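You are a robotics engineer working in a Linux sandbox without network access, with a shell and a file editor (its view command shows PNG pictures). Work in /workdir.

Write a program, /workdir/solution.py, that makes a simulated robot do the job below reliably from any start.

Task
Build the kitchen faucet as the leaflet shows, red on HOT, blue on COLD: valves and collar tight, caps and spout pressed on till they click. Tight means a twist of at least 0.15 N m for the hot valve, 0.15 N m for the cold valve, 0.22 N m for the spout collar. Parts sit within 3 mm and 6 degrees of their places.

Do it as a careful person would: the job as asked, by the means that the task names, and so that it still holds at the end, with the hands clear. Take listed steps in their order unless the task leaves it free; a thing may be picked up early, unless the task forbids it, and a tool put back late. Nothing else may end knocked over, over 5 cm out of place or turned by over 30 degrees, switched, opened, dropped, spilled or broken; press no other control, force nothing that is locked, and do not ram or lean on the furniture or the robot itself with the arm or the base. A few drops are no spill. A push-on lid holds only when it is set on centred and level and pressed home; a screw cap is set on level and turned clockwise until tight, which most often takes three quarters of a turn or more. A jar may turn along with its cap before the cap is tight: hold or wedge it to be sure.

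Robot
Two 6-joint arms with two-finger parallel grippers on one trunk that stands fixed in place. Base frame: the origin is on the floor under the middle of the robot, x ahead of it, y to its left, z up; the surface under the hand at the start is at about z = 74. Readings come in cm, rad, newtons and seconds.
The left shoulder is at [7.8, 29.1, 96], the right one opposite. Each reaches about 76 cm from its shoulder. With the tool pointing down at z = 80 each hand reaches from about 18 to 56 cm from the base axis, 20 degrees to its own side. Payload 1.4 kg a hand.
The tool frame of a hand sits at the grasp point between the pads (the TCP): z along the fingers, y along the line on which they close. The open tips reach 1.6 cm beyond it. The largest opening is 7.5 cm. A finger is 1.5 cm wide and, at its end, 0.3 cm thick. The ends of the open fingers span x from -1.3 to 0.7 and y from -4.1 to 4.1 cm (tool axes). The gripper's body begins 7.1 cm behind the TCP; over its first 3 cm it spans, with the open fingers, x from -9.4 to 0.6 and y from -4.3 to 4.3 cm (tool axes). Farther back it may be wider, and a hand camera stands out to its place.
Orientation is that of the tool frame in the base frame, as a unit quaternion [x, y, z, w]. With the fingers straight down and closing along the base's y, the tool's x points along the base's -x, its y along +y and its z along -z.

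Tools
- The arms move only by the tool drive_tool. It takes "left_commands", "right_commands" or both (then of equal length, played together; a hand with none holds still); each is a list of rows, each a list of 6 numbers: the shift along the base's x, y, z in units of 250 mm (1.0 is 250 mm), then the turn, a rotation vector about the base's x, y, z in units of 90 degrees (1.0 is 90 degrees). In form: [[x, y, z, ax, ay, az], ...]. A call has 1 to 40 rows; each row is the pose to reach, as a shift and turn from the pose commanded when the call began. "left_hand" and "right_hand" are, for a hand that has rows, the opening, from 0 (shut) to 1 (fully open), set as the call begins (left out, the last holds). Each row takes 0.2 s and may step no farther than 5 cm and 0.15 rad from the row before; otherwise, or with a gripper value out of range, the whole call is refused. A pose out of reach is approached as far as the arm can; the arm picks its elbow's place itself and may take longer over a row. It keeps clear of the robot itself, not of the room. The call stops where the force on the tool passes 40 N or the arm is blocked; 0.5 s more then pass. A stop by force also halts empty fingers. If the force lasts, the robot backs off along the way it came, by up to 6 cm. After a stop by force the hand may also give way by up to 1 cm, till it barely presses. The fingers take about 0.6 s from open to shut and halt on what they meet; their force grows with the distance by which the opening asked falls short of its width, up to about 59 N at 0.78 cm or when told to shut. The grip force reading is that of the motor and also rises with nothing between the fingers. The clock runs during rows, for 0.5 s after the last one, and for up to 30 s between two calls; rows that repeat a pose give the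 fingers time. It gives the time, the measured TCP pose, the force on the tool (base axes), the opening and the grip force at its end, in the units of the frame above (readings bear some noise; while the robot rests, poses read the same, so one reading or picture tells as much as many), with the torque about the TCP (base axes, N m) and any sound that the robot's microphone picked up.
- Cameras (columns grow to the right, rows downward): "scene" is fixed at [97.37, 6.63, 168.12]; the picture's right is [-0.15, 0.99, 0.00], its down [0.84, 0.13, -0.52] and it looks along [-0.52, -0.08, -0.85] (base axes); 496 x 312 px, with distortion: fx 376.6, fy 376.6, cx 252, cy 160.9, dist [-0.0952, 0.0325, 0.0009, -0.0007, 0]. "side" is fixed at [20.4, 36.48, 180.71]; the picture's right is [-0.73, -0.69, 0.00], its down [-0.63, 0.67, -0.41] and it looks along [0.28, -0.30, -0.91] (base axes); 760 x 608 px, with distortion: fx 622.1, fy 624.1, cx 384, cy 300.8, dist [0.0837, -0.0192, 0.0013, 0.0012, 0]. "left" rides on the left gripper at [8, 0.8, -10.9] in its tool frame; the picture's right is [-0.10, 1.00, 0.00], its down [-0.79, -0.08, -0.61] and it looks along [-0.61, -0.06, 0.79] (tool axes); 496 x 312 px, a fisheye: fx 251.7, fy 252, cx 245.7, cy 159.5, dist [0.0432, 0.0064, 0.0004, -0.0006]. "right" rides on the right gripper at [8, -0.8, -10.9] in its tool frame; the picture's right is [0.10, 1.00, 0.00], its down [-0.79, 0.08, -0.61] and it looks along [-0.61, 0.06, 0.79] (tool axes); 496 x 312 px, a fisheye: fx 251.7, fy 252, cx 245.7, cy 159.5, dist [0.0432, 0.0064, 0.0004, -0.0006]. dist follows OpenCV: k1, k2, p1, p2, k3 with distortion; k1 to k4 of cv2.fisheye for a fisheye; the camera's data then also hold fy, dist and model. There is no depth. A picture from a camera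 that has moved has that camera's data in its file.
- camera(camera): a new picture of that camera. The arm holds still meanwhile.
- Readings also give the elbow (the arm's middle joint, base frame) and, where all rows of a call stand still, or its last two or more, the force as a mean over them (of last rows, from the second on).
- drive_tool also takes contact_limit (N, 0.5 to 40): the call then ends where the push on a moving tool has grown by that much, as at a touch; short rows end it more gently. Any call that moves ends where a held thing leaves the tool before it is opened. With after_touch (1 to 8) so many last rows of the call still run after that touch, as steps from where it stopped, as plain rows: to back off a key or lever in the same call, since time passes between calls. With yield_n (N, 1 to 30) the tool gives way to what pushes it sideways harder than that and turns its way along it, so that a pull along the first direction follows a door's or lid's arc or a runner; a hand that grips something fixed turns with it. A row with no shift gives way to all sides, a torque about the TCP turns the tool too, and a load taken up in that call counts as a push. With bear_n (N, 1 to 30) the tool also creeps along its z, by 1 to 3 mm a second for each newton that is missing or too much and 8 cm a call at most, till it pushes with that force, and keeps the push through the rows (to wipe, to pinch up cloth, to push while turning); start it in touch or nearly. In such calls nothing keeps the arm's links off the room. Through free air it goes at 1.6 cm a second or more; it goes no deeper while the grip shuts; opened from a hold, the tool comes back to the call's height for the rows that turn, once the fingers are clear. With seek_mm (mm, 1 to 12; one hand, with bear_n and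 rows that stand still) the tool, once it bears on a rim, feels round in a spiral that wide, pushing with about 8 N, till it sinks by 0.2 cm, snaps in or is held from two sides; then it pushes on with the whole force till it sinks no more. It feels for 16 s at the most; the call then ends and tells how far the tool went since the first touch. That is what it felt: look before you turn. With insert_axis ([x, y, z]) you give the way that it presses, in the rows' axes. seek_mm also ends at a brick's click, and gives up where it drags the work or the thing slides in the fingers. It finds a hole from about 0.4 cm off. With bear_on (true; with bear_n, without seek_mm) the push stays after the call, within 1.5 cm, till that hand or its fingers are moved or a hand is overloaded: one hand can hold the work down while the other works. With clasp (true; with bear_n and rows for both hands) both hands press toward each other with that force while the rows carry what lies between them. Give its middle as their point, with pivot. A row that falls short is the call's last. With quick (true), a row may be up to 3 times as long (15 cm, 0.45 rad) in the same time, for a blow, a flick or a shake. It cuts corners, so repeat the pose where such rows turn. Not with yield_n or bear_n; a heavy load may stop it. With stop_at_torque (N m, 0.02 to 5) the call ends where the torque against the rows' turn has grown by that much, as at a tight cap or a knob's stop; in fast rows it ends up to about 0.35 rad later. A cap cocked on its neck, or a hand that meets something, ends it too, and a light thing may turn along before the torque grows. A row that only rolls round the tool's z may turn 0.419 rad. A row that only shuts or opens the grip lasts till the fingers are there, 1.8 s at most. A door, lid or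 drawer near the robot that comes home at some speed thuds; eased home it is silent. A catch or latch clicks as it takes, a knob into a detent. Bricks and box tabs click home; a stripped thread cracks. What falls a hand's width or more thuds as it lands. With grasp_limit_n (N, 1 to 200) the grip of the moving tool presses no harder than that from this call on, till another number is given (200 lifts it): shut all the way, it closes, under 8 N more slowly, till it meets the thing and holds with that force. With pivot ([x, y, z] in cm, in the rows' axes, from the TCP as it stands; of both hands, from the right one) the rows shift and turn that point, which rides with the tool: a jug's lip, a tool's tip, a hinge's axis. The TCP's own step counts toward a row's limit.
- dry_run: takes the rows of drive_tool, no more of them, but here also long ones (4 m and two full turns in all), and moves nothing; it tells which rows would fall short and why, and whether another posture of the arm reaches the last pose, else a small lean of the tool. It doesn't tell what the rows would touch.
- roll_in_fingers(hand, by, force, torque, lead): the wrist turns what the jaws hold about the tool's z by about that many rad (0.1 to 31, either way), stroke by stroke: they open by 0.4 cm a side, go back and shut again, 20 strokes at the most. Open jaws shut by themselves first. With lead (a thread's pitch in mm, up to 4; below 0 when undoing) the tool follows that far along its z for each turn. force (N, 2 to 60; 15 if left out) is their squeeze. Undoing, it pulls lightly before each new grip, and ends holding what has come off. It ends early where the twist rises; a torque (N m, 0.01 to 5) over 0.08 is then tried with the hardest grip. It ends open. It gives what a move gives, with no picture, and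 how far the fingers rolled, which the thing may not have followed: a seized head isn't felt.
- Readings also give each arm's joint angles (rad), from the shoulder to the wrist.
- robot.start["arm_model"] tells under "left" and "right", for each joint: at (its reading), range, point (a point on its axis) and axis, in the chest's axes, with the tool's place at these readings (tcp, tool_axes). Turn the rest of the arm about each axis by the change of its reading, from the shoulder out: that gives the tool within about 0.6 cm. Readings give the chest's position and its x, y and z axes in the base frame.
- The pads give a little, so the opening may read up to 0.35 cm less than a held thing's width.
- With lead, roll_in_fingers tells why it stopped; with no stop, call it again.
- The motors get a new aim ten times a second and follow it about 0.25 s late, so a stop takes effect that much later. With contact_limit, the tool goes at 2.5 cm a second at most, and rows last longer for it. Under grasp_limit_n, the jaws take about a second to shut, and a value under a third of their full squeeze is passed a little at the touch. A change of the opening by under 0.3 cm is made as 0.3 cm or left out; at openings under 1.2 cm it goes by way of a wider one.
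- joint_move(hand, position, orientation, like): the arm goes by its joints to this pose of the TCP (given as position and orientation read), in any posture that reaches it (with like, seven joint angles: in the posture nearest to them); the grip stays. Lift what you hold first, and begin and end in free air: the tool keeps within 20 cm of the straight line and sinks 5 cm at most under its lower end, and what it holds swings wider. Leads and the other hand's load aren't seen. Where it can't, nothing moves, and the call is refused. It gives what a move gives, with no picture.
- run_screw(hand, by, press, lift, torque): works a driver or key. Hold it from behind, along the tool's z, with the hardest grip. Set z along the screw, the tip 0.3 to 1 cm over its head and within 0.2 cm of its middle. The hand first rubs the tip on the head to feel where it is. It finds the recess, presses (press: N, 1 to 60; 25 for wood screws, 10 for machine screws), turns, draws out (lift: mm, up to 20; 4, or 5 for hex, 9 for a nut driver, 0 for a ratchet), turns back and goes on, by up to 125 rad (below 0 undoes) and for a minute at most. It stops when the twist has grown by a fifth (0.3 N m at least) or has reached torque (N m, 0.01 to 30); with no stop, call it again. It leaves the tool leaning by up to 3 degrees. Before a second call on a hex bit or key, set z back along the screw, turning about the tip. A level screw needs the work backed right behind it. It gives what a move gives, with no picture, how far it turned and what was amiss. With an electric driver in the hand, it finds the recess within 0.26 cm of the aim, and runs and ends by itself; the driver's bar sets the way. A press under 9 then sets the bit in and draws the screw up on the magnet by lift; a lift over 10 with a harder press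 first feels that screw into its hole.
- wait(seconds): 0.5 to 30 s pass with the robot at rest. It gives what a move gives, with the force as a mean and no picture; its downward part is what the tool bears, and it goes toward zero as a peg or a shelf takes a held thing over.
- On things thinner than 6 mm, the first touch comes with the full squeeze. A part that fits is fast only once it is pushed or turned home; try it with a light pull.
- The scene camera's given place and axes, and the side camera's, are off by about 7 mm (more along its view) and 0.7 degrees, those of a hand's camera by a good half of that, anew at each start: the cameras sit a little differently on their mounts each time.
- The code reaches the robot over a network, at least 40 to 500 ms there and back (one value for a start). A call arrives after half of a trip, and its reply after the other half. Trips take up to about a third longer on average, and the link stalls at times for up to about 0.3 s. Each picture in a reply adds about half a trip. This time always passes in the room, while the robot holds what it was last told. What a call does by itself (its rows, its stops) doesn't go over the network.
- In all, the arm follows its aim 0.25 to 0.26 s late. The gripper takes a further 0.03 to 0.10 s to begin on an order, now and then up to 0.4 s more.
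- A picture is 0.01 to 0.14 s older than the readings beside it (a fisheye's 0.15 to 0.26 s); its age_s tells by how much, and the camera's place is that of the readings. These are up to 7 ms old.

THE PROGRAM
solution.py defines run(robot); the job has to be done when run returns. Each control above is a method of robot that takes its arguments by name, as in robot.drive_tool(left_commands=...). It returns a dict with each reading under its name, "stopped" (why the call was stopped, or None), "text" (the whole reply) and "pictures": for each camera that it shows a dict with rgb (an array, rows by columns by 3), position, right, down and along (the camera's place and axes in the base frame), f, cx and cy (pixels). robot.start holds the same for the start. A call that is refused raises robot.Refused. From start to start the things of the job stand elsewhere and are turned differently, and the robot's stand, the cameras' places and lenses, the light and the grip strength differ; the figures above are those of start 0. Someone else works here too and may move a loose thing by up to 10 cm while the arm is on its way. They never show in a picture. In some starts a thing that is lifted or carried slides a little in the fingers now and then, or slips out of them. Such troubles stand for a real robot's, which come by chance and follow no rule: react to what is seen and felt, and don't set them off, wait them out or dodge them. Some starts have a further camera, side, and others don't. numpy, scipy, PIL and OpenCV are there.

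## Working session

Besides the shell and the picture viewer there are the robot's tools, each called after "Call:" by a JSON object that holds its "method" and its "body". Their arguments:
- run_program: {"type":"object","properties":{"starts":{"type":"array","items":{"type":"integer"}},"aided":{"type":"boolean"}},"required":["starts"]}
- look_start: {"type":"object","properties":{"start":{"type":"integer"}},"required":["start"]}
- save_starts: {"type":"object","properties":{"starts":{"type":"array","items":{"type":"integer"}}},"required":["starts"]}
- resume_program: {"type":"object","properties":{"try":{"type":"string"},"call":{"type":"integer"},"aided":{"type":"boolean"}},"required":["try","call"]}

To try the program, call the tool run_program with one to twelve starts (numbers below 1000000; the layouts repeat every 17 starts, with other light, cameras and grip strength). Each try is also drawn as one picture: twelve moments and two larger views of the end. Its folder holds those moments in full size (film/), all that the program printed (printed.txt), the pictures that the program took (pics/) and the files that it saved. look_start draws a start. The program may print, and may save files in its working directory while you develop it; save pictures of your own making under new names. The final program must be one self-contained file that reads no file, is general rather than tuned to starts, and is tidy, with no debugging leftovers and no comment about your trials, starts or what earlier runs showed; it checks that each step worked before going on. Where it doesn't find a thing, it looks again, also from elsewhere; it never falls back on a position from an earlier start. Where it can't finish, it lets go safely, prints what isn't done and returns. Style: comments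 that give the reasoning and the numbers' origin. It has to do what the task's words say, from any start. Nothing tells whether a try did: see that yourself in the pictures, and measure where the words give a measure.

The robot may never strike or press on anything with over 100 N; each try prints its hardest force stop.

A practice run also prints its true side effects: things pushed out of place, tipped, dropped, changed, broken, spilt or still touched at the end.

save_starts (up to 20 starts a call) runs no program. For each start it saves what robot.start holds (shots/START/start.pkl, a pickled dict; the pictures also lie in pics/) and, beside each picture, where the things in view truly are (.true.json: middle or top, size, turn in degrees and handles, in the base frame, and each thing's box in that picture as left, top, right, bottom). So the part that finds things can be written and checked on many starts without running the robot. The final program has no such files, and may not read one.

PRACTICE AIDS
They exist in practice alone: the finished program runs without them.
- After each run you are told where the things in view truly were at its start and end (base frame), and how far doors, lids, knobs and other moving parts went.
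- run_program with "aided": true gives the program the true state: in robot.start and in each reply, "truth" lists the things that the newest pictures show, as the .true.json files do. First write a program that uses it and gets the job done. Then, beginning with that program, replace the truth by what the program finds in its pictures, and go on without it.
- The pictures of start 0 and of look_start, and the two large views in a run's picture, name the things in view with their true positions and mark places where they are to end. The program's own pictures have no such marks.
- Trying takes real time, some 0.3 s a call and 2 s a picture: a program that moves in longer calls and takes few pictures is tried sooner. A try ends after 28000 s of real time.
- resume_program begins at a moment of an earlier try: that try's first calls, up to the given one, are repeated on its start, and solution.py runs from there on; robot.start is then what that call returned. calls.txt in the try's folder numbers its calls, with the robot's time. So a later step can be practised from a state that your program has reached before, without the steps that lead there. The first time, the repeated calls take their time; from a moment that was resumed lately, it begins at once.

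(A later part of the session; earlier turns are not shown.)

```bash
cd /workdir; cat src/70_crew.py src/75_hands.py src/85_job.py
```

```text
# ------------------------------------------------------------------ moving and looking

def parked(arm):
    """A pose high at the arm's own side, out of the other arm's way."""
    return shift(25.0, 33.0 * arm.side, 103.0) @ pointing(0, 0.15)


class Crew:
    """Both arms in the room: it moves them clear of everything known, and looks with their cameras."""

    def __init__(self, robot):
        self.rig = Rig(robot)
        self.arms = [Arm(self.rig, name) for name in SIDES]
        self.scene = None
        self.unseen = []         # room to stay out of until it has been looked at
        self.daring = 0.0        # how much tighter than usual a way may be, once wider ones have failed

    def other(self, arm):
        return self.arms[arm is self.arms[0]]

    def things(self):
        """Everything that stands on the table or beside it."""
        if self.scene is None:
            return self.unseen + TRUNK
        return self.unseen + TRUNK + self.scene.fixtures() + solids_of(self.scene.loose + self.scene.built)

    def solids(self, arm, other_parked=False):
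        other = self.other(arm)
        table = block(np.eye(4), 200, 200, 0, TABLE)
        held = [] if other.held is None else solids_of([other.holding()])
        return self.things() + [table] + held + arm_solids(other, parked(other) if other_parked else other.pose)

    def insist(self, arrived):
        if not arrived:
            raise Setback(self.rig.readings["stopped"] or "a pose was out of reach")

    def go(self, arm, goal, **how):
        load = None
        if arm.held is not None:
            points = carry(arm.held.pose, HANDLING[arm.held.shape].points[::3])
            load = np.c_[points, np.full(len(points), 0.3)]
        poses, lack = route(arm, arm.pose, goal, self.solids(arm), load, load is not None and self.scene.hazard)
        if lack > 2.0 + self.daring:
            raise Setback("no clear way was found")
        if not arm.drive(poses, step=3.6 if load is None and lack < 1.0 else 1.8, turn=0.14, rest=1, **how):
            reason = self.rig.readings["stopped"]
            arm.nudge(2.0 * UP, step=1.0)      # off whatever it has met
            raise Setback(reason or "a pose was out of reach")
        # In free air the hand rests near its aim, unless the robot has changed that after a stop.
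        if distance(place_of(arm.aim), place_of(arm.read_pose())) > 0.55 and np.linalg.norm(arm.reading("force")) < 8:
            arm.aim = arm.read_pose()
            self.insist(arm.drive(goal))

    def park(self, arm):
        if distance(place_of(arm.pose), place_of(parked(arm))) > 5:
            try:
                self.go(arm, parked(arm))
            except Setback:      # the other arm may have to make way first
                self.go(self.other(arm), parked(self.other(arm)))
                self.go(arm, parked(arm))

    def look(self, arm):
        self.rig.call("wait", seconds=0.5)      # a picture is a quarter of a second old, and the arm lags as much
        return Picture(arm, self.rig.call("camera", camera=arm.name)["pictures"][arm.name])

    def viewpoint_for(self, arm, points, slant, away, azimuth=0.0, unlike=(), hiding=(), solids=()):
        """The best tool pose to see these points from, and what speaks against it.

        slant, away and azimuth (counted from the arm's own direction to them) are wishes;
        the view should differ from those of the pictures in unlike."""
        target = np.mean(points, axis=0)
        turns, slants, aways = (v.ravel() for v in np.meshgrid(
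            np.arange(-2.0, 2.01, 0.2), np.arange(0, 1.35, 0.11), away * np.array([0.85, 1, 1.25, 1.55])))
        tools = viewpoint(arm, target, heading(target - arm_base(arm.side)) + turns, slants, aways[:, None])
        eyes = place_of(tools @ arm.mount)
        costs = (slants - slant) ** 2 + 0.25 * (turns - azimuth) ** 2 + 4 * np.log(aways / away) ** 2
        for picture in unlike:
            costs += 2 * np.exp(-((unit(eyes - target) - unit(place_of(picture.pose) - target)) ** 2).sum(1) / 0.6 ** 2)
        costs += strain(arm, tools, arm.opening, self.solids(arm) + list(solids), 3.0)
        hiding = list(hiding) + ([] if self.scene is None else self.scene.hiding())
        best = np.argsort(costs)[:150]
        costs[best] += [5 * hidden(eye, points, hiding).mean() for eye in eyes[best]]
        k = best[np.argmin(costs[best])]
        return tools[k], costs[k]

    def look_at(self, arm, points, slant, away, **wishes):
        """A picture of these points, or None if the arm finds no place to take it from."""
        tool, cost = self.viewpoint_for(arm, np.reshape(points, (-1, 3)), slant, away, **wishes)
        if cost > 12:
            return None
        self.go(arm, tool, **({} if arm.held else {"opening": FULL_OPENING}))
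        return self.look(arm)

    def try_looks(self, arm, views):
        """Pictures for a list of look_at's arguments, leaving out those that can't be had."""
        self.park(self.other(arm))
        pictures = []
        for points, slant, away, wishes in views:
            try:
                pictures.append(self.look_at(arm, points, slant, away, **wishes))
            except Setback:
                continue
        return [picture for picture in pictures if picture is not None]

    # -------------------------------------------------------------- the first survey

    def survey(self):
        """Find the faucet, calibrate the arms on it, and find the fixtures and the parts."""
        # Until they are found, the spout (18 cm tall) and the wall at the left may be anywhere.
        self.unseen = [block(shift(60.0), 42, 60, 0, 91), block(shift(y=66.0), 100, 20, 0, 200), block(shift(88.0), 20, 60, 0, 102)]
        pictures = []
        for away, slant in ((33, 0.0), (38, 0.4), (33, 0.8)):
            for arm in self.arms:
                places = [(24, 32), (42, 34), (60, 34), (62, 6), (44, 6), (25, 4)]
                mine = self.try_looks(arm, [((x, y * arm.side, TABLE), slant, away, {}) for x, y in places])
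                find_fingertips(arm, mine)
                pictures += mine
            spotted = spot_faucet(pictures)
            fits = [fit for fit in (Thing(FAUCET, pose).fit(picture, 0.7, 0.05) for picture, pose in spotted) if fit.support > 0.45]
            if len({fit.picture.arm for fit in fits}) == len(self.arms):
                break
        else:
            raise Setback("the faucet wasn't found")
        self.scene = Scene(spotted[0][1])
        self.scene.faucet.fits = fits
        calibrate(self.scene.faucet)
        self.refine(pictures, (0.5,))

        # Views from all round make each joint's error show. The small parts are under 7 cm tall.
        self.unseen = [block(self.scene.faucet.pose, 40, 50, 0, 81)] + (
            self.unseen[:1] if self.scene.spout_board is None else [block(self.scene.spout_board, 11, 9, 0, 93)])
        views = [(0, -1.2, 0.5, 27), (6, -0.6, 0.2, 24), (-6, 0, 0.8, 26), (8, 0, 0.3, 20),
                 (6, 0.6, 0.7, 22), (0, 1.2, 0.3, 26), (3, 0.9, 0.1, 22), (0, -0.3, 0.5, 21)]
        for arm in self.arms[::-1]:
            pictures += self.try_looks(arm, [(carry(self.scene.faucet.pose, (0, y * arm.side, 79)), slant, away,
                                              {"azimuth": azimuth * arm.side}) for y, azimuth, slant, away in views])
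        self.refine(pictures, (0.4, 0.25, 0.15))
        self.scene.find_hot_side(pictures)
        self.scene.find_parts(pictures, self.scene.table_span())
        self.unseen = []
        if self.scene.missing():
            self.search(pictures)

    def refine(self, pictures, leeways):
        """Calibrate on the faucet anew, with each of these leeways (cm) for its fits, and find the fixtures."""
        faucet = self.scene.faucet
        for leeway in leeways:
            for picture in pictures:
                picture.reckon()
            fits = [faucet.fit(picture, leeway, leeway / 18) for picture in pictures]
            faucet.fits = [fit for fit in fits if fit.support > 0.45 and fit.count > 80]
            calibrate(faucet)
        for picture in pictures:
            picture.reckon()
        self.scene.find_fixtures(pictures)

    # -------------------------------------------------------------- looking for parts

    def scan(self, places, pictures, away):
        """Add pictures until each of the places shows well in about two, or is found to be hidden."""
        def worth(picture):
            eye = place_of(picture.pose)
            seen = sample(picture.free, picture.project(places)) * self.scene.trust(eye, places)
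            return seen * np.minimum((away / np.linalg.norm(places - eye, axis=1)) ** 3, 1)

        need = 1.5 - sum(worth(picture) for picture in pictures) + np.zeros(len(places))
        near = np.exp(-((places[:, None] - places) ** 2).sum(-1) / 10 ** 2)
        for arm in sorted(self.arms, key=lambda arm: arm.pose[2, 3]):
            mine = places[:, 1] * arm.side >= 0
            while (need[mine] > 0.3).any():
                k = np.argmax(near @ np.maximum(need, 0) * (need > 0.3) * mine)
                earlier = [picture for picture in pictures if worth(picture)[k] > 0.3]
                for picture in self.try_looks(arm, [(places[k], 0.3, 0.85 * away, {"unlike": earlier})]):
                    pictures.append(picture)
                    need -= worth(picture)
                need -= 0.8 * near[k] ** 3

    def search(self, pictures, near=None, reach=14.0, away=30.0):
        """Look over the table, or only within reach of a place, for the parts that are missing."""
        scene = self.scene
        places = carry(scene.faucet.pose, [(x, y, TABLE) for x in np.arange(-25, 24, 4.0) for y in np.arange(-46, 47, 4.0)])
        places[:, 2] = scene.ground(places) + 0.8
        wanted = ~over(placed(scene.leaflet, [UNDER_LEAFLET]), places)
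        span = scene.table_span()
        if near is not None:
            wanted &= np.linalg.norm(places[:, :2] - near[:2], axis=1) < reach
            span = near[:2] - reach - 4, near[:2] + reach + 4
        # A missing part may stand anywhere on the table, a lost one also where it was or 10 cm from there.
        self.unseen = [block(scene.faucet.pose, 40, 50, 0, 81)] + [
            drum(shift(*part.middle[:2]), part.shape.size + 10, 0, carry(part.pose, part.shape.body)[:, 2].max())
            for part in scene.lost]
        if SPOUT in scene.missing() and scene.spout_board is not None:
            self.unseen.append(block(scene.spout_board, 11, 9, 0, 93))
        try:
            self.scan(places[wanted], pictures, away)
        finally:
            self.unseen = []
        scene.find_boards(pictures, 0.65)      # they may have been moved, by hand or by a falling part
        scene.find_parts(pictures, span, 0.55 if near is None else 0.72)      # a poor find nearby mustn't end the search

    def inspect(self, part, arm):
        """The loose part as close pictures of this arm show it, and those pictures."""
        kind, pictures, scene = part.shape, [], self.scene
        points = carry(part.pose, HANDLING[kind].points[::len(HANDLING[kind].points) // 8])
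        scene.loose.remove(part)
        others = list(scene.loose)
        scene.loose.append(part)
        for azimuth in (-0.5, 0.5, 0.0):
            wishes = {"azimuth": azimuth * arm.side, "unlike": pictures}
            pictures += self.try_looks(arm, [(points, 1.0 if kind is SPOUT else 0.45, 17 + 1.3 * kind.size, wishes)])
            if len(pictures) > 1:
                span = part.middle[:2] - kind.size - 4, part.middle[:2] + kind.size + 4
                found = [scene.examined(guess, pictures) for guess in [Thing(kind, part.pose)] + scene.guesses(pictures, [kind], span, 2)]
                seen = max(found, key=lambda seen: seen.rating * (not any(overlap(seen, other) for other in others + scene.built)))
                if seen.rating > 0.65:
                    scene.loose[-1] = seen
                    return seen, pictures
        scene.lost.append(scene.loose.pop())
        if not np.all(scene.ground(points) == TABLE):      # the faucet's chrome can feign a part
            scene.phantoms.append(part)
        raise Setback(f"the {kind.name} isn't where it was")


# ------------------------------------------------------------------ taking and putting

class Hands(Crew):
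    """Takes parts, sets them down and feels for what they meet."""

    def __init__(self, robot):
        super().__init__(robot)
        self.shunned = []        # tool poses at which a part couldn't be taken

    def approach(self, arm, goal):
        """Move gently to the goal; tells whether the hand got there without meeting anything."""
        for _ in range(5):       # friction can feign a touch, so go on while there is headway
            before = place_of(arm.pose)
            if arm.drive(goal, step=1.0, contact_limit=8) or distance(before, place_of(arm.pose)) < 0.15:
                break
        if distance(place_of(arm.pose), place_of(goal)) < 0.8 and arm.settle(goal, 0.1):
            return True
        self.relax(arm)
        return False

    def sink(self, arm, depth, push, steer=lambda: np.zeros(3), done=lambda: False):
        """Lower the hand in steps of 2 mm by depth, or till it stalls and pushes with that force.
        Tells whether it got that deep freely. steer() gives the sideways error to take out on the way."""
        heights, free = [arm.pose[2, 3]], []
        for _ in range(int(depth / 0.2 + push) + 8):
            left = depth - (heights[0] - heights[-1])
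            stalled = len(heights) > 2 and heights[-3] - heights[-1] < 0.2
            force = arm.reading("force")[2] - min(np.median(free or [8.0]), 8.0)
            if left < 0.05 or done() or force > (push if stalled else push + 12):
                return left < 0.05 and force < push / 2
            self.insist(arm.nudge(0.6 * steer() - np.clip(left, 0.12, 0.2) * UP, rest=1))
            heights.append(arm.pose[2, 3])
            # While the hand keeps up with its steps, the force that is read is only the joints' friction.
            if len(free) < 2 or heights[-2] - heights[-1] > 0.12 and len(free) < 4:
                free.append(arm.reading("force")[2])
        return False

    def press(self, arm, push):
        """Push down till something clicks, with about that force at most. The soft arm would
        swerve and tilt under the load and jam the part, so that is taken out at each step."""
        start, clicks = arm.pose, self.rig.clicks
        for _ in range(45):
            way, about = place_of(start) - place_of(arm.pose), rotvec_between(arm.pose, start)
            if self.rig.clicks > clicks or arm.reading("force")[2] > push or way[2] > 1.2:
                break
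            self.insist(arm.nudge(0.7 * beyond(way * [1, 1, 0], 0.08) - 0.15 * UP, 0.7 * beyond(about, 0.007), rest=1))

    def relax(self, arm):
        """Take the push off: the soft joints would spring as the fingers open."""
        self.insist(arm.drive(arm.pose))

    def take(self, move, part, pictures):
        """Pick the loose part up. The pictures are close ones of the same arm."""
        arm, grip, kind = move.arm, move.grip, part.shape
        back = HANDLING[kind].clear_way(inverse(part.pose) @ move.pick)
        self.shunned.append(move.pick)      # unless it turns out well
        self.go(arm, backed(move.pick, back), opening=grip.opening)

        # A last look shows whether it is still there, and from where it counts most.
        last = self.look(arm)
        seen = self.scene.rested(part.located(pictures[-2:] + [last], spread_of(0.25, (0.02, 0.02, 0.06)), self.scene.hiding()))
        if any(fit.picture is last and fit.count > 25 and fit.support < 0.4 * kind.usual for fit in seen.fits):
            raise Setback(f"the {kind.name} doesn't show where it should")
        tool = seen.pose @ inverse(part.pose) @ move.pick
        flat = np.ptp(carry(seen.pose, kind.body)[:, 2]) < 0.9
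        if not self.approach(arm, raised(tool, 0.4 * flat)):
            self.withdraw(arm, back)
            raise Setback(f"the fingers met something on their way to the {kind.name}")
        if flat:     # a flat thing is only caught with the fingertips right on the ground
            self.sink(arm, 1.2, 2.5, steer=lambda: (place_of(tool) - place_of(arm.pose)) * [1, 1, 0])
            self.relax(arm)
        arm.hold_still(6, opening=0.0)
        if not grip.holds(arm.width):
            self.let_go(arm, grip.opening, back)
            raise Setback(f"the fingers didn't catch the {kind.name}")
        self.shunned.pop()
        self.scene.loose.remove(part)
        pose = inverse(arm.pose) @ seen.pose
        if kind.period:      # of its like turns, the one that has the grip's place at the pads
            pose = min(pose @ spin(Z, np.arange(0, 6.2, kind.period)), key=lambda pose: distance(carry(pose, place_of(grip.place)), PAD))
        elif abs(pose[1, 2]) < 0.7:      # a round part is taken to lie with its y along the hand's
            pose = pose @ spin(Z, heading(pose[1]) - math.pi / 2)
        arm.held, arm.grip = Thing(kind, centred(pose, grip)), grip
        self.insist(arm.nudge((3.0 + 1.0 * (kind is SPOUT)) * UP, step=1.0))

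    def withdraw(self, arm, way):
        """Draw the fingers back along their length, and a little upward."""
        self.insist(arm.drive(raised(backed(arm.pose, way), 0.6), step=1.5))

    def let_go(self, arm, opening, way):
        self.relax(arm)
        arm.hold_still(2, opening=opening)
        arm.held = None
        if arm.width < opening - 0.6:      # they have run into something, and would wedge against it
            arm.hold_still(1, opening=max(arm.width - 0.3, 0.0))
        self.withdraw(arm, way)

    def set_down(self, arm, put, rest=None):
        """Leave the held part on the table, with the tool at about this pose, to be taken anew.

        Unless it is known in which rest it will end, it is looked for afterwards."""
        kind, opening = arm.held.shape, min(arm.width + 2.0, FULL_OPENING)
        lowest = carry(put @ arm.held.pose, kind.body)[:, 2].min() - 0.05
        above = raised(put, TABLE + 0.9 - lowest)
        self.go(arm, raised(above, 2.5))
        self.approach(arm, above)
        self.sink(arm, 2.0, 3.0)
        part, way = arm.holding(), HANDLING[kind].clear_way(inverse(arm.held.pose))
        if rest is not None:
            part.pose = turned_like(shift(*(part.middle - carry(rest, kind.middle))[:2]) @ rest, part.pose, 0.0)
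        self.relax(arm)
        (self.scene.lost if rest is None else self.scene.loose).append(part)
        self.let_go(arm, opening, way)

    def lay_aside(self, arm):
        """Set the held part down on a free spot; it is tipped only as far as the hand needs to reach the table."""
        spots, puts, costs = free_spots(self.scene, self.things()), [], []
        for tip in (0.0, -0.35, 0.35, -0.7, 0.7):
            tool = arm.pose @ spin(Y, tip)
            part = Thing(arm.held.shape, tool @ arm.held.pose)
            lowest = min(carry(part.pose, part.shape.body)[:, 2].min(), lowest_tip(arm.side, arm.width + 2.0, tool) - 0.2)
            for spot, yaw in itertools.product(spots, np.radians(np.arange(-180, 180, 20))):
                puts.append(shift(*spot) @ spin(Z, yaw) @ shift(*-part.middle[:2], -lowest) @ tool)
                costs.append(6 * abs(tip))
        puts = np.array(puts)
        self.park(self.other(arm))
        costs += strain(arm, np.array([puts, raised(puts, 3.5), backed(puts, 5.0)]), FULL_OPENING, self.solids(arm)).sum(0)
        costs += 0.03 * np.linalg.norm(place_of(puts) - place_of(arm.pose), axis=1) + 0.2 * angle_between(puts, arm.pose)
        self.set_down(arm, puts[costs.argmin()])


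def centred(pose, grip):
    """A part's pose in the tool frame once the shutting fingers have centred it and, if it lay askew, squared it."""
    pad = carry(pose, place_of(grip.place))
    axis = pose[:3, 2] if abs(pose[1, 2]) < 0.7 else pose[:3, 2] * np.sign(pose[1, 2])
    square = unit(axis * ([1, 0, 1] if abs(pose[1, 2]) < 0.7 else [0, 1, 0]))
    return frame(pad * [1, 0, 1], np.cross(axis, square)) @ shift(*-pad) @ pose


# ------------------------------------------------------------------ the job

class Defeat(Exception):
    """The job can't be finished."""


class Job(Fitter):
    """Builds the faucet step by step, and takes a step up anew where it goes wrong."""

    def __init__(self, robot):
        super().__init__(robot)
        self.left = list(STEPS)      # the steps that aren't done yet
        self.current = None          # the one that was last taken up

    def next_move(self, part, step, for_later=False):
        """The move that brings this loose part nearer to its place."""
        everything = self.scene.loose
        self.scene.loose = [other for other in everything if other is not part]
        solids = {arm: self.solids(arm, other_parked=True) for arm in self.arms}
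        spots = free_spots(self.scene, self.things())
        self.scene.loose = everything
        return Planner(part.shape, self.scene, solids, self.shunned).plan(
            part.pose, self.goal(step, step.release), self.approach_height(step) - step.release, spots, for_later)

    def candidates(self, step):
        """The loose parts for this step, the one farthest to its side first."""
        parts = [part for part in self.scene.loose if part.shape is step.kind]
        return sorted(parts, key=lambda part: -step.side * carry(inverse(self.scene.front()), part.middle)[1])

    def fetch(self, step, for_later=False):
        """Pick up a part for this step; returns the move that it is taken for."""
        for away in (30.0, 24.0, 20.0):
            if not self.candidates(step):
                self.search([], away=away)
        if not self.candidates(step):
            raise Defeat(f"no {step.kind.name} was found")
        part = self.candidates(step)[0]
        move = self.next_move(part, step, for_later)
        arm = move.arm or min(self.arms, key=lambda arm: distance(arm_base(arm.side), part.middle))
        for _ in range(2):       # an arm finds its way best by its own camera
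            part, pictures = self.inspect(part, arm)
            move = self.next_move(part, step, for_later)
            if move.arm in (arm, None):
                break
            arm = move.arm
        if move.cost > 30:
            raise Setback(f"the {step.kind.name} is out of reach")
        self.park(self.other(move.arm))
        self.take(move, part, [picture for picture in pictures if picture.arm is move.arm])
        return move

    def bring_forward(self, step):
        """Move this step's part now if it will be hard to get at once the faucet has grown beside it."""
        scene, earlier = self.scene, STEPS[:STEPS.index(step)]
        parts = self.candidates(step)
        if not parts or not over(scene.on_faucet([block(shift(8.0), 20, 25, 0, 1)]), parts[0].middle[None])[0]:
            return
        self.scene = copy.copy(scene)
        self.scene.built = [Thing(each.kind, self.goal(each, each.seated)) for each in earlier]
        self.scene.loose = [part for part in scene.loose if part.shape in [each.kind for each in STEPS[len(earlier):]]]
        later = self.next_move(parts[0], step).cost
        self.scene = scene
        if later > 3 and self.next_move(parts[0], step, for_later=True).cost < later - 0.5:
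            move = self.fetch(step, for_later=True)
            self.keep_at(self.set_down, move.arm, move.put, move.rest)

    def keep_at(self, action, arm, *arguments):
        """Do something with the held part. While that stays in the hand, a further try risks
        less than laying it aside, above all with the spout, which would fall over."""
        for left in reversed(range(4 if arm.held.shape is SPOUT else 2)):
            try:
                return action(arm, *arguments)
            except Setback:
                if not left or arm.held is None or arm.slipped or arm.width < EMPTY:
                    raise
                self.daring += 1.5

    def put_in(self, step):
        # A part that has fallen from the hand and isn't found nearby may have fallen onto its place.
        again, self.current = self.current is step, step
        nearest = min(self.arms, key=lambda arm: distance(arm_base(arm.side), place_of(self.goal(step, 0))))
        self.scene.loose = [part for part in self.scene.loose if not (again and self.hangs_on_post(step, part))]
        if again and step.kind in self.scene.missing() and self.confirm(nearest, step):
            return
        for _ in range(4):
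            move = self.fetch(step)
            if move.rest is None:
                break
            self.keep_at(self.set_down, move.arm, move.put, move.rest)
        else:
            raise Setback(f"the {step.name} couldn't be brought into a good grip")
        arm, opening, clicks = move.arm, move.grip.opening, self.rig.clicks
        self.keep_at(self.insert, arm, step, move.put)
        if step.kind is SEAL:
            self.slip_on(arm)
            opening = 2.0       # the inner fingertip opens across the post's top
        part = arm.holding()
        self.scene.lost.append(part)      # until it is seen again
        self.let_go(arm, opening, HANDLING[step.kind].clear_way(inverse(arm.held.pose)))
        if not self.confirm(arm, step, part.pose, self.rig.clicks > clicks):
            raise Setback(f"the {step.name} doesn't sit well")

    def confirm(self, arm, step, pose=None, clicked=False):
        """Whether this step's part is built in. If it is seen at its place but isn't, it counts as loose."""
        seen, sits = self.check(arm, step, pose)
        for _ in range(5):
            if not sits and seen.rating > 0.45 and self.hangs_on_post(step, seen):
                seen, sits = self.check(self.ease_down(step, seen), step, seen.pose)
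        goal = self.goal(step, step.rests_at)
        # Only its click tells that a pressed part is home, and that is believed unless the part shows elsewhere.
        built = clicked and (seen.rating < 0.6 or distance(place_of(seen.pose), place_of(goal)) < 0.8) if step.push else sits
        if built:
            self.scene.built.append(Thing(step.kind, turned_like(goal, seen.pose, 0.0)))
        elif seen.rating > 0.6:
            self.scene.loose.append(Thing(step.kind, seen.pose))
        self.scene.lost = [part for part in self.scene.lost if part.shape in self.scene.missing()]
        return built

    def do(self, step):
        if len(self.scene.built) == STEPS.index(step):
            self.put_in(step)
        if step.twist:
            self.screw(step, self.scene.built[-1])
        if step.kind is SPOUT:
            self.square_up(step, self.scene.built[-1])
        self.left.remove(step)

    def recover(self):
        """Empty the hands, and look round the places where parts were lost."""
        for arm in self.arms:
            if arm.held is not None:
                if arm.slipped or arm.width < EMPTY:
                    self.scene.lost.append(arm.holding())
                    arm.held, arm.slipped = None, False
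                    arm.nudge(3.0 * UP, step=1.0)
                else:
                    self.lay_aside(arm)
        while self.scene.lost:
            part = self.scene.lost[0]
            self.search([], near=part.middle, reach=10.0 + part.shape.size)
            self.scene.lost = [other for other in self.scene.lost if other is not part]

    def persist(self, action, *arguments, tries=7):
        for k in range(tries):
            self.daring = 1.5 * max(k - 1, 0)
            try:
                if k:
                    self.recover()
                return action(*arguments)
            except Setback as setback:
                print(f"Setback: {setback}")
        raise Defeat("it went wrong too often")

    def build(self):
        for step in STEPS:
            self.persist(self.bring_forward, step)
        for step in STEPS:
            self.persist(self.do, step)

    def stand_down(self):
        """Put away what is held, and take the hands clear."""
        for arm in sorted(self.arms, key=lambda arm: arm.held is None):
            with contextlib.suppress(Setback):
                if arm.held is not None:
                    self.lay_aside(arm)
        for arm in self.arms[::-1] + self.arms:      # one may be in the other's way
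            with contextlib.suppress(Setback):
                self.park(arm)


def run(robot):
    job = Job(robot)
    try:
        job.persist(job.survey, tries=2)
        job.build()
    except Defeat as defeat:
        print(f"Giving up: {defeat}")
    job.stand_down()
    print("Not done: " + ", ".join(step.name for step in job.left) if job.left else "The faucet is built.")
```

```bash
cd /workdir; cat src/20_arm.py; cat dv.py; cat dev/h.py
```

```text
# ------------------------------------------------------------------ moving an arm

FULL_OPENING = 7.5
EMPTY = 0.12      # fingers that shut closer than this hold nothing
# Set-up errors of an arm, as one vector: joint zero offsets (degrees), sag of the joints
# under the arm's weight (degrees at full lever), shift (cm) and turn (degrees) of its camera.
OFFSETS, SAG, CAMERA_SHIFT, CAMERA_TURN = slice(0, 6), slice(6, 10), slice(10, 13), slice(13, 16)
ERROR_SPREAD = np.r_[[1.5] * 6, [0.4] * 4, 0.25, 0.25, 0.45, [0.4] * 3]


def joint_errors(q, errors):
    """True minus read joint angles."""
    upper = q[..., 1]
    fore = upper + q[..., 2] - math.pi / 2
    hand = fore + q[..., 3] - math.pi / 2
    # Horizontal levers (cm) of the three links, weighted by the mass that each joint bears.
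    r1, r2, r3 = UPPER_ARM * np.sin(upper), 24.5 * np.cos(fore) + 6 * np.sin(fore), -12 * np.sin(hand)
    load = np.stack([(r1 + 0.7 * r2 + 0.3 * r3) / 30, (r2 + 0.5 * r3) / 25, r3 / 12,
                     np.cos(q[..., 4]) * np.cos(hand)], -1)
    degrees = errors[OFFSETS] + np.zeros_like(q)
    degrees[..., 1:5] += errors[SAG] * load
    return np.radians(degrees)


class Setback(Exception):
    """Something didn't go as planned, and the step has to be taken up anew."""


class Rig:
    """Makes the robot's calls and keeps its latest readings."""

    def __init__(self, robot):
        self.robot, self.readings, self.clicks = robot, robot.start, 0
        self.berth = 0.0         # extra room (cm) between the arms, once the robot has found them too close

    def call(self, name, **arguments):
        try:
            reply = getattr(self.robot, name)(**arguments)
        except self.robot.Refused as refusal:
            raise Setback(f"a call was refused: {refusal}") from refusal
        if "clock" in reply:
            self.readings = reply
        self.clicks += any("heard" in line and ("snap" in line or "click" in line) for line in reply["text"].splitlines())
        self.berth = min(self.berth + 1.0 * ("meet the other arm" in reply["text"]), 3.0)
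        return reply


class Arm:
    """One arm. Its methods take and give true poses; the readings' errors are dealt with here."""

    def __init__(self, rig, name):
        self.rig, self.name, self.side = rig, name, SIDES[name]
        self.errors, self.fingertips = np.zeros(len(ERROR_SPREAD)), None
        self.aim = self.read_pose()          # the pose last commanded, as the robot reckons it
        self.opening = self.width
        self.held = self.grip = None         # the part in the hand, with its pose in the tool frame, and how it is held
        self.slipped = False                 # whether that part has been felt to leave it
        camera = rig.robot.start["pictures"][name]
        axes = np.array([camera["right"], camera["down"], camera["along"]], float).T
        self.given_mount = inverse(self.aim) @ frame(camera["position"], Rotation.from_matrix(axes).as_rotvec())

    def reading(self, what):
        return self.rig.readings[f"{self.name}_{what}"]

    def read_pose(self):
        return frame(self.reading("position"), Rotation.from_quat(self.reading("orientation")).as_rotvec())

    def to_true(self, T):
        q = solve_joints(self.side, T)[0]
        return forward(self.side, q + joint_errors(q, self.errors))

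    def to_read(self, T):
        q = solve_joints(self.side, T)[0]
        return forward(self.side, q - joint_errors(q, self.errors))

    @property
    def pose(self):
        return self.to_true(self.read_pose())

    @property
    def mount(self):
        """The camera's pose in the tool frame."""
        return self.given_mount @ frame(self.errors[CAMERA_SHIFT], np.radians(self.errors[CAMERA_TURN]))

    @property
    def width(self):
        return self.reading("gripper_width")

    def holding(self):
        """The held part, where it is in the room."""
        return Thing(self.held.shape, self.pose @ self.held.pose)

    def room(self, T):
        """How far (rad) poses are from the arm's limits; 10 cm of stretch count as one rad."""
        q, stretch = solve_joints(self.side, T)
        q = q - joint_errors(q, self.errors)
        inside = np.minimum(q - JOINT_RANGE[:, 0], JOINT_RANGE[:, 1] - q).min(-1)
        return np.minimum(inside, stretch / 10)

    def rows(self, poses):
        steps = (place_of(poses) - place_of(self.aim)) / 25
        return np.c_[steps, rotvec_between(self.aim, poses) / (math.pi / 2)].tolist()

    def send(self, poses, opening=None, **how):
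        """One drive_tool call through these read poses. Tells whether it got to the last."""
        how[f"{self.name}_commands"] = self.rows(poses)
        if opening is not None:
            self.opening = min(opening, FULL_OPENING)
            how[f"{self.name}_hand"] = self.opening / FULL_OPENING
        reply = self.rig.call("drive_tool", **how)
        if self.held is not None and "left the tool" in (reply["stopped"] or ""):
            self.slipped = True
        # After a stop or a pose out of reach, the robot goes on from where it is.
        self.aim = self.read_pose() if reply["stopped"] or "out of reach" in reply["text"] else poses[-1]
        return not reply["stopped"] and distance(place_of(self.aim), place_of(poses[-1])) < 1.0

    def drive(self, goals, step=3.0, turn=0.12, rest=0, **how):
        """Go through the true poses in straight lines, by step cm and turn rad a row at most."""
        poses, last = [], self.aim
        for goal in self.to_read(np.reshape(goals, (-1, 4, 4))):
            way, about = place_of(goal) - place_of(last), rotvec_between(last, goal)
            count = max(1, math.ceil(max(np.linalg.norm(way) / step, np.linalg.norm(about) / turn)))
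            poses += [moved(last, way * k / count, about * k / count) for k in range(1, count + 1)]
            last = goal
        poses = np.array(poses + [last] * rest)
        while len(poses):
            # A row's turn is counted from the call's start, so keep that under half a turn.
            too_far = np.linalg.norm(rotvec_between(self.aim, poses[:40]), axis=1) > 2.8
            count = int(np.argmax(too_far)) if too_far.any() else 40
            if not self.send(poses[:count], **how):
                return False
            poses = poses[count:]
        return True

    def hold_still(self, rows, **how):
        return self.send(np.tile(self.aim, (rows, 1, 1)), **how)

    def nudge(self, way, about=(0.0, 0.0, 0.0), **how):
        """Move from the commanded pose, so that the joints' lag is kept as it is."""
        return self.drive(moved(self.to_true(self.aim), way, about), **how)

    def settle(self, goal, within=0.06):
        """Take out the millimetres by which the sticking joints rest off their aim, sideways
        above all. Tells whether the hand is then at the goal, or something holds it off."""
        for _ in range(6):
            way, about = place_of(goal) - place_of(self.pose), rotvec_between(self.pose, goal)
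            if np.linalg.norm(way * [1, 1, 0.4]) < within or distance(place_of(self.aim), place_of(self.read_pose())) > 0.9:
                break
            self.nudge(0.6 * way, 0.6 * about * (np.linalg.norm(about) > 0.015))
        return distance(place_of(self.pose), place_of(goal)) < 0.3
# dev helpers on top of the src modules
import glob,pickle,json,types,time,sys
from tl import st,tr,save,grid,lab,big
for _f in sorted(glob.glob('/workdir/src/*.py')): exec(compile(open(_f).read(),_f,'exec'))
np.set_printoptions(precision=2,suppress=True,linewidth=170)
class FakeRobot:
    def __init__(s,start): s.start=start
def arms_of(start):
    rig=Rig(FakeRobot(start)); return rig,{n:Arm(rig,n) for n in SIDES}
def pic_of(arms,rec):
    a=arms[rec['cam']]; a.rig.readings=rec['r']; p=Picture(a,rec['pic']); p.truth=rec.get('truth'); p.tag=rec.get('tag'); p.n=rec.get('n'); return p
def dots(im,uv,s,col=(255,0,255),r=1.0):
    for u in ((np.asarray(uv).reshape(-1,2)+.5)*s-.5):
        if abs(u).max()<5000: cv2.circle(im,tuple(np.round(u*16).astype(int).tolist()),int(16*r),col,-1,cv2.LINE_AA,4)
def recs(d): return [pickle.load(open(f,'rb')) for f in sorted(glob.glob(glob.glob(f'/workdir/runs/{d}')[0]+'/snap*.pkl'))]
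def load(d):
    R=recs(d); rig,A=arms_of(st(int(d.split('start')[1])%17)); return A,[pic_of(A,r) for r in R]
def overlay(p,pieces,pose,s=2,others=(),im=None,col=(255,0,255)):
    if im is None: im=big(p.rgb,s)
    eye=carry(inverse(pose),place_of(p.pose)); sp=3*min(25,distance(place_of(p.pose),place_of(pose)))/252
    rows=np.concatenate([q.edges(eye,sp) for q in pieces]); rows=rows[~hidden(eye,rows[:,:3],pieces)]
    P=carry(pose,rows[:,:3]); P=P[~hidden(place_of(p.pose),P,others)]; dots(im,p.project(P),s,col); return im
def crop(im,p,pt,s,h=40):
    u,v=np.round((p.project(np.array(pt,float))+.5)*s).astype(int); h=int(h*s)
    return cv2.getRectSubPix(im,(2*h,2*h),(float(u),float(v)))
def calib(A,P,start=None):
    for a in A.values(): find_fingertips(a,[p for p in P if p.arm is a and p.tag=='table'])
    f=spot_faucet([p for p in P if p.tag=='table']) if start is None else start
    S=Scene(f[0][1]); F=S.faucet
    F.fits=[x for x in [Thing(FAUCET,g).fit(p,.7,.05) for p,g in f] if x.support>.45]; mis=calibrate(F)
    for it in range(3):
        for p in P: p.reckon()
        F.fits=[x for x in [F.fit(p,(.5,.25,.15)[it],(.025,.015,.01)[it]) for p in P] if x.support>.45 and x.count>80]; mis=calibrate(F)
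    for p in P: p.reckon()
    return S,mis
def zoom(p,pieces,pose,pt,h=30,size=330,others=(),both=False):
    s=size/2/h; c=p.project(np.array(pt,float)); M=np.array([[s,0,size/2-s*c[0]],[0,s,size/2-s*c[1]]])
    im=cv2.warpAffine(p.rgb,M,(size,size),flags=cv2.INTER_CUBIC); raw=im.copy()
    if pieces:
        eye=carry(inverse(pose),place_of(p.pose)); sp=2*distance(place_of(p.pose),pt)/252
        rows=np.concatenate([q.edges(eye,sp) for q in pieces]); rows=rows[~hidden(eye,rows[:,:3],pieces)]
        P=carry(pose,rows[:,:3]); P=P[~hidden(place_of(p.pose),P,others)]; dots(im,p.project(P)@M[:,:2].T+M[:,2],1,(255,0,255),1.1)
    return np.hstack([raw,im]) if both else im
def tpose(t):
    c=t['centre']; L=t['size'][2]
    if t['tilt']>60: return shift(*c)@spin(Z,math.radians(t['yaw']))@spin(Y,math.pi/2)@shift(z=-L/2)
    return shift(c[0],c[1],t['foot_top_z'][0])@spin(Z,math.radians(t['yaw']))
def refload(i):
    FXY,CAL=pickle.load(open('/workdir/v/ref.pkl','rb')); R=recs(f'018_start{i}'); rig,A=arms_of(st(i))
    for h in A: A[h].errors=CAL[i][h]
    return shift(*FXY[i]),A,[pic_of(A,r) for r in R]
def mosaic(P,T,hx,hy,z,k=.1,pw=8):
    x,y=np.meshgrid(np.arange(hx,-hx,-k),np.arange(hy,-hy,-k),indexing='ij'); Q=carry(T,np.dstack([x,y,0*x+z])); num=den=0
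    for p in P:
        uv=p.project(Q); w=sample(p.free,uv)*(30/np.linalg.norm(Q-place_of(p.pose),axis=-1))**pw; num=num+sample(p.smooth,uv)*w[...,None]; den=den+w
    return (num/(den[...,None]+1e-6)).astype(np.uint8)
def truths(P):
    out=[]
    for p in P:
        for t in p.truth or []:
            if not any(o['name']==t['name'] and distance(o['centre'],t['centre'])<1 for o in out): out.append(t)
    return out
KN={'jumper washer':WASHER,'hot valve':HOT_VALVE,'cold valve':COLD_VALVE,'valve shroud':SHROUD,'cross handle':HANDLE,'hot index cap':HOT_CAP,'cold index cap':COLD_CAP,'spout seal':SEAL,'spout collar':COLLAR,'swan neck spout':SPOUT}
BY={k.name:k for k in PARTS}
def detload(i):
    E,F,sb,vb,lf,L=pickle.load(open(f'/workdir/v/det{i}.pkl','rb')); R=[r for r in recs(f'018_start{i}') if r['tag']!='narrow']; rig,A=arms_of(st(i))
    for h in A: A[h].errors,A[h].fingertips=E[h]
    S=Scene(F); S.spout_board,S.valve_board,S.leaflet=sb,vb,lf; S.loose=[Thing(BY[n],T) for n,T,r in L]
    S.G=F@inverse(shift(*pickle.load(open('/workdir/v/ref.pkl','rb'))[0][i]))
    return S,A,[pic_of(A,r) for r in R]
def show(q,h=None,size=240,n=3,both=False):
    return [lab(zoom(f.picture,q.shape.pieces,f.pose,q.middle,h=h or 1.25*q.shape.size*252/distance(place_of(f.picture.pose),q.middle),size=size,others=f.picture.own_hand,both=both),f'{q.shape.name} {f.support:.2f}') for f in q.fits[:n]]
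FAU={i:v for i,v in enumerate([(53.5,0),(48.5,0),(38.5,-5),(43.5,-5),(43.5,5),(53.5,-5),(53.5,5),(43.5,-5),(38.5,5),(53.5,5),(48.5,5),(53.5,0),(53.5,5),(53.5,-5),(43.5,0),(43.5,0),(53.5,5)])}
def true_thing(t):
    k=KN[t['name']]; c=np.array(t['centre'])
    if k is SPOUT: return Thing(k,shift(*c[:2],c[2]-8.55)@spin(Z,math.radians(t['yaw']+90))@shift(5.5))
    tilt=math.radians(t['tilt']); R=spin(Z,math.radians(t['yaw']))@spin(Y,tilt)
    return Thing(k,shift(*c)@R@shift(*-k.middle))
def true_scene(i):
    rig,A=arms_of(st(i)); S=Scene(shift(*FAU[i])); T=tr(i)
    if i<12:
        D,_,P=detload(i); Gi=inverse(D.G); S.leaflet=Gi@D.leaflet; S.spout_board=Gi@D.spout_board; S.valve_board=Gi@D.valve_board
        for t in truths(P):
            if not any(o['name']==t['name'] and distance(o['centre'],t['centre'])<1 for o in T): T.append(t)
    else:
        S.leaflet=shift(FAU[i][0]+18,FAU[i][1]+5)
        for t in T:
            if t['name']=='valve board': S.valve_board=shift(*t['centre'][:2])@spin(Z,math.radians(t['yaw']+90))
            if 'swan' in t['name']: S.spout_board=raised(true_thing(t).pose,-75)@inverse(SOCKET); S.spout_board[2,3]=0
    S.loose=[true_thing(t) for t in T if t['name'] in KN]
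    if i<12:
        for q in S.loose:
            c=[o for o in D.loose if o.shape is q.shape and distance(carry(Gi,o.middle),q.middle)<1.3]
            if c and (not upright(q.pose) or q.shape is SEAL): q.pose=shift(*(q.middle-carry(Gi,c[0].middle)))@Gi@c[0].pose
    return S,A
def snap(run,n):
    "picture n of a harness run, with the state it was taken in"
    d=glob.glob(f'/workdir/runs/{run}')[0]; r=pickle.load(open(f'{d}/snap{n:04d}.pkl','rb')); r['pic']['rgb']=cv2.imdecode(r['pic']['rgb'],1)
    i=int(d.split('start')[1]); s=st(i%17)
    if i>=17 and os.path.exists(d+'/start.pkl'): s=pickle.load(open(d+'/start.pkl','rb'))
    rig,A=arms_of(s); D=r['state']
    for h in A: A[h].errors,A[h].fingertips=D['cal'][h]; A[h].held=D['held'][h] and Thing(BY[D['held'][h][0]],D['held'][h][1])
    p=pic_of(A,r); p.A=A; p.r=r['r']; p.call=r['call']; p.S=None
    if D['scene']:
        F,sb,vb,lf,L,B,h=D['scene']; S=p.S=Scene(F); S.spout_board,S.valve_board,S.leaflet,S.hot_is_left=sb,vb,lf,h
        S.loose=[Thing(BY[n],T) for n,T in L]; S.built=[Thing(BY[n],T) for n,T in B]; p.G=F@inverse(shift(*FAU[i%17]))
    return p
def sheet(run,ns,name='s',cols=4,s=1):
    ims=[]
    for n in ns:
        p=snap(run,n); ims.append(lab(cv2.resize(p.rgb,None,fx=s,fy=s,interpolation=cv2.INTER_AREA if s<1 else cv2.INTER_CUBIC),f'{n} {p.arm.name} {p.tag} {p.r["clock"]:.0f}'))
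    save(grid(ims,cols),name)
import os
def trace(run):
    f=open(glob.glob(f'/workdir/runs/{run}')[0]+'/trace.pkl','rb'); out=[]
    while True:
        try: out.append(pickle.load(f))
        except Exception: return out
def job_of(p):
    j=Job.__new__(Job); j.arms=list(p.A.values()); j.rig=p.arm.rig; j.scene=p.S; j.unseen=[]; j.shunned=[]; j.daring=0; j.current=None
    for a in j.arms:
        a.aim=a.read_pose(); a.opening=a.width
        if a.held: a.grip=HANDLING[a.held.shape].grips[0]
    return j
def set_state(j,t):
    "put a trace entry's readings into a job"
    r=dict(j.rig.readings); h=t['arm']; r[h+'_position']=place_of(t['read']).tolist(); r[h+'_orientation']=Rotation.from_matrix(t['read'][:3,:3]).as_quat().tolist(); r[h+'_gripper_width']=t['w']; j.rig.readings=r
    return [a for a in j.arms if a.name==h][0]

# ---------------------------------------------------------------- dev harness
import os,pickle,time,traceback,resource
np.set_printoptions(precision=2,suppress=True,linewidth=200)
START=int(os.getcwd().split('start')[-1]); LOG=open('log.txt','w',buffering=1)
NAMES={'jumper washer':WASHER,'hot valve':HOT_VALVE,'cold valve':COLD_VALVE,'valve shroud':SHROUD,'cross handle':HANDLE,'hot index cap':HOT_CAP,'cold index cap':COLD_CAP,'spout seal':SEAL,'spout collar':COLLAR,'swan neck spout':SPOUT}
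BY={k.name:k for k in PARTS}
FAU=[(53.5,0),(48.5,0),(38.5,-5),(43.5,-5),(43.5,5),(53.5,-5),(53.5,5),(43.5,-5),(38.5,5),(53.5,5),(48.5,5),(53.5,0),(53.5,5),(53.5,-5),(43.5,0),(43.5,0),(53.5,5)][START%17]
SEEN={}; J=None; NP=[0]; NC=[0]; TRUTH=[[]]; CTX=['']
def log(*a): LOG.write(f"[{NC[0]} {J.rig.readings['clock']:.0f}s] "+' '.join(str(x) for x in a)+'\n')
def pack(t): return t and (t.shape.name,t.pose)
def state(j):
    s=j.scene
    return dict(cal={a.name:(a.errors,a.fingertips) for a in j.arms},held={a.name:pack(a.held) for a in j.arms},scene=s and (s.faucet.pose,s.spout_board,s.valve_board,s.leaflet,[pack(q) for q in s.loose],[pack(q) for q in s.built],s.hot_is_left))
def restore(j,d):
    for a in j.arms: a.errors,a.fingertips=d['cal'][a.name]
    F,sb,vb,lf,L,B,h=d['scene']; s=j.scene=Scene(F); s.spout_board,s.valve_board,s.leaflet,s.hot_is_left=sb,vb,lf,h
    s.loose=[Thing(BY[n],T) for n,T in L]; [setattr(q,'rating',.9) for q in s.loose]; s.built=[Thing(BY[n],T) for n,T in B]
def versus(q):
    "estimate minus truth of the middle, in the true frame"
    G=shift(*FAU)@inverse(J.scene.faucet.pose); m=carry(G,q.middle); c=[t for t in TRUTH[0] if NAMES.get(t['name']) is q.shape]
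    if not c: return 'no truth'
    t=min(c,key=lambda t:distance(t['centre'],m)); return f"err {m-t['centre']} tilt {math.degrees(math.acos(np.clip(q.pose[2,2],-1,1))):.0f}/{t['tilt']} true {t['centre']} yaw {t['yaw']}"
_call=Rig.call
def call(s,name,**k):
    r=_call(s,name,**k); NC[0]+=1
    if name=='camera':
        NP[0]+=1; TRUTH[0]=r.get('truth') or []; SEEN.update({(t['name'],k):t for t in TRUTH[0] if t['name'] in NAMES for k in [[u for u in TRUTH[0] if u['name']==t['name']].index(t)]}); p=dict(r['pictures'][k['camera']]); p['rgb']=cv2.imencode('.png',p['rgb'])[1]
        pickle.dump(dict(cam=k['camera'],tag=CTX[0],n=NP[0],call=NC[0],pic=p,r={a:b for a,b in s.readings.items() if a not in('pictures','text','arm_model','truth')},truth=r.get('truth'),state=state(J)),open(f'snap{NP[0]:04d}.pkl','wb'))
    else:
        x=[l for l in r['text'].split('\n') if 'heard' in l or 'reach' in l]
        if x or (r['stopped'] and 'asked' not in r['stopped']): log('   !',r['stopped'],*[l[:200] for l in x])
    return r
Rig.call=call
def traced(cls,name,show):
    f=getattr(cls,name)
    def g(s,*a,**k):
        old=CTX[0]; CTX[0]=name
        try: r=f(s,*a,**k)
        except Setback as e: log('  ',name,'SETBACK',e); raise
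        finally: CTX[0]=old
        x=show(s,r,*a,**k)
        if x: log('  ',name,x)
        return r
    setattr(cls,name,g)
def tl(T): return round(math.degrees(math.acos(np.clip(-T[2,2],-1,1))))
def sup(q): return ' '.join(f'{f.support:.2f}/{f.count}' for f in q.fits)
def names(L): return [(q.shape.name,round(float(q.rating),2),np.round(q.middle,1).tolist()) for q in L]
traced(Job,'next_move',lambda s,m,part,step,*a,**k: f"{part.shape.name} "+('NONE' if m.arm is None else f"{m.arm.name} grip {HANDLING[part.shape].grips.index(m.grip)} cost {m.cost:.1f} tilt {tl(m.pick)}>{tl(m.put)} from {part.middle} rest {None if m.rest is None else (place_of(m.rest),upright(m.rest))}"))
traced(Job,'inspect',lambda s,r,part,arm: f"pic {NP[0]} {r[0].rating:.2f} {sup(r[0])} moved {r[0].middle-part.middle} {versus(r[0])}")
_search=Job.search; WHOLE=[0]
def search(s,p,near=None,**k):
    if near is None and NP[0]>40:
        WHOLE[0]+=1
        if WHOLE[0]>2: raise Defeat('dev: too many searches')
    before=list(s.scene.loose); m=[x.name for x in s.scene.missing()]; CTX[0]='search'; _search(s,p,near,**k)
    log(f"   search pic {NP[0]} for {m} near {near} {k} found {names([q for q in s.scene.loose if q not in before])} truth",[(t['name'],t['centre'],t['tilt']) for t in SEEN.values() if NAMES[t['name']].name in m])
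Job.search=search
traced(Job,'take',lambda s,r,m,part,p: f"pic {NP[0]} {SUP[0][-1]} width {m.arm.width} force {m.arm.reading('grasp_force')} hold {place_of(m.arm.held.pose)}")
traced(Job,'set_down',lambda s,r,*a: 'ok')
traced(Job,'lay_aside',lambda s,r,*a: 'ok')
traced(Job,'measure',lambda s,r,arm,step,**k: f"pic {NP[0]} d {r:.2f} off {s.sideways(arm,step)[:2]} z {arm.holding().pose[2,3]:.2f} hold {place_of(arm.held.pose)} {SUP[0][-1-bool(k.get('may_have_slid')):]} {versus(arm.holding())}")
traced(Job,'check',lambda s,r,arm,step,p=None: f"pic {NP[0]} {'BLIND ' if p is None else ''}{r[1]} rating {r[0].rating:.2f} {sup(r[0])} off {place_of(r[0].pose)-place_of(s.goal(step,step.release if step.twist else step.seated))} {versus(Thing(step.kind,r[0].pose))}")
traced(Job,'strokes',lambda s,r,*a: f"{r[0].name} {np.array(r[1:])}")
traced(Job,'screw',lambda s,r,*a: f"tight")
traced(Job,'insert',lambda s,r,*a: None)
traced(Job,'holds_twist',lambda s,r,arm,c,t: f"{r} need {t:.2f} {TR[-6:]}")
traced(Job,'approach',lambda s,r,arm,g: not r and f"FAILED {place_of(arm.pose)-place_of(g)}")
SUP=[[]]; TR=[]; _loc=Thing.located
def located(s,*a,**k):
    r=_loc(s,*a,**k); SUP[0]=(SUP[0]+[sup(r)])[-4:]; return r
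Thing.located=located
TRACE=open('trace.pkl','wb'); SINK=[None]; _send=Arm.send
def send(s,poses,**k):
    a0=s.aim; r=_send(s,poses,**k)
    pickle.dump(dict(n=NC[0],ctx=CTX[0],arm=s.name,a0=a0,aim=poses[-1],rows=len(poses),k=k,ok=r,read=s.read_pose(),true=s.pose,q=s.reading('joint angles'),f=s.reading('force'),t=s.reading('ft_torque'),w=s.width,clock=s.rig.readings['clock']),TRACE); TRACE.flush()
    TR.append(s.reading('ft_torque')[2])
    if SINK[0] is not None: SINK[0].append(f"{zof(s):.2f}/{s.reading('force')[2]:.0f}")
    if 'stop_at_torque' in k: STROKES.append(f"{'' if r else '!'}{s.reading('ft_torque')[2]:.2f}/{s.reading('force')[2]:.0f}/{s.pose[2,3]:.2f}/{s.width}")
    return r
STROKES=[]; _screw=Job.screw
def screw(s,*a):
    try: return _screw(s,*a)
    finally: log('     strokes',*STROKES); STROKES.clear()
Job.screw=screw
def zof(a): return a.holding().pose[2,3] if a.held else carry(a.pose,[.13,0,TIP])[2]
Arm.send=send; _sink=Job.sink
def sink(s,arm,depth,push,*a,**k):
    SINK[0]=[f"{zof(arm):.2f}/{arm.reading('force')[2]:.0f}"]
    try: return _sink(s,arm,depth,push,*a,**k)
    finally: log(f'   sink {depth:.2f} {push}',*(SINK[0] if len(SINK[0])<14 else SINK[0][:3]+['..']+SINK[0][-10:]),'' if arm.held is None else f'foot {place_of(inverse(s.scene.faucet.pose)@arm.holding().pose)[:2]}'); SINK[0]=None
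Job.sink=sink; _do=Job.do
def do(s,step): log('STEP',step.name); return _do(s,step)
Job.do=do
_print=print
def print(*a): log('>>',*a); _print(*[str(x)[:90] for x in a])
_survey=Job.survey; FRESH=[False]
def survey(j):
    f=f'/workdir/v/cache{START}.pkl'
    if os.path.exists(f) and not FRESH[0]: return restore(j,pickle.load(open(f,'rb')))
    _survey(j); log('survey',NP[0],'faucet',j.scene.faucet.pose[:2,3]-FAU,j.scene.hot_is_left,'missing',[k.name for k in j.scene.missing()],'cpu',round(time.process_time()))
    log('loose',[(q.shape.name,round(float(q.rating),2)) for q in j.scene.loose])
    pickle.dump(state(j),open(f,'wb'))
Job.survey=survey; _init=Job.__init__
def init(j,robot):
    global J
    pickle.dump(dict(robot.start),open('start.pkl','wb')); _init(j,robot); J=j
Job.__init__=init
def begin(robot): j=Job(robot); j.survey(); return j
def guarded(f):
    def run(robot):
        try: f(robot)
        except Exception: x=traceback.format_exc(); log(x); _print(x[-200:])
        log('END cpu',round(time.process_time()),'MB',resource.getrusage(0).ru_maxrss//1024,'pics',NP[0])
    return run
traced(Job,'ease_down',lambda s,r,step,seal: f"{r.name} high {-unit(seal.pose[:3,2]*[1,1,0])} tool y {r.pose[:3,1]} tilt {tl(r.pose)}")
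_press=Job.press
def press(s,arm,push):
    SINK[0]=[f"{zof(arm):.2f}/{arm.reading('force')[2]:.0f}"]; c=s.rig.clicks
    try: return _press(s,arm,push)
    finally: log(f'   press {push} click {s.rig.clicks-c}',*(SINK[0] if len(SINK[0])<16 else SINK[0][:4]+['..']+SINK[0][-11:]),f'foot {place_of(inverse(s.scene.faucet.pose)@arm.holding().pose)[:2]}'); SINK[0]=None
Job.press=press
_sq=Job.square_up
def square_up(s,step,spout):
    _tl=Job.try_looks
    def tlk(s,*a):
        y=math.degrees(heading((inverse(s.goal(step,0))@spout.pose)[:,0])); r=_tl(s,*a)
        log('   square: believed',round(y,1),'pics',NP[0],'truth',[(t['yaw'],t['centre']) for t in TRUTH[0] if 'swan' in t['name']]); return r
    Job.try_looks=tlk; CTX[0]='square'
    try: return _sq(s,step,spout)
    finally: Job.try_looks=_tl; log('   square end',round(math.degrees(heading((inverse(s.goal(step,0))@spout.pose)[:,0])),1),SUP[0][-1])
Job.square_up=square_up
```

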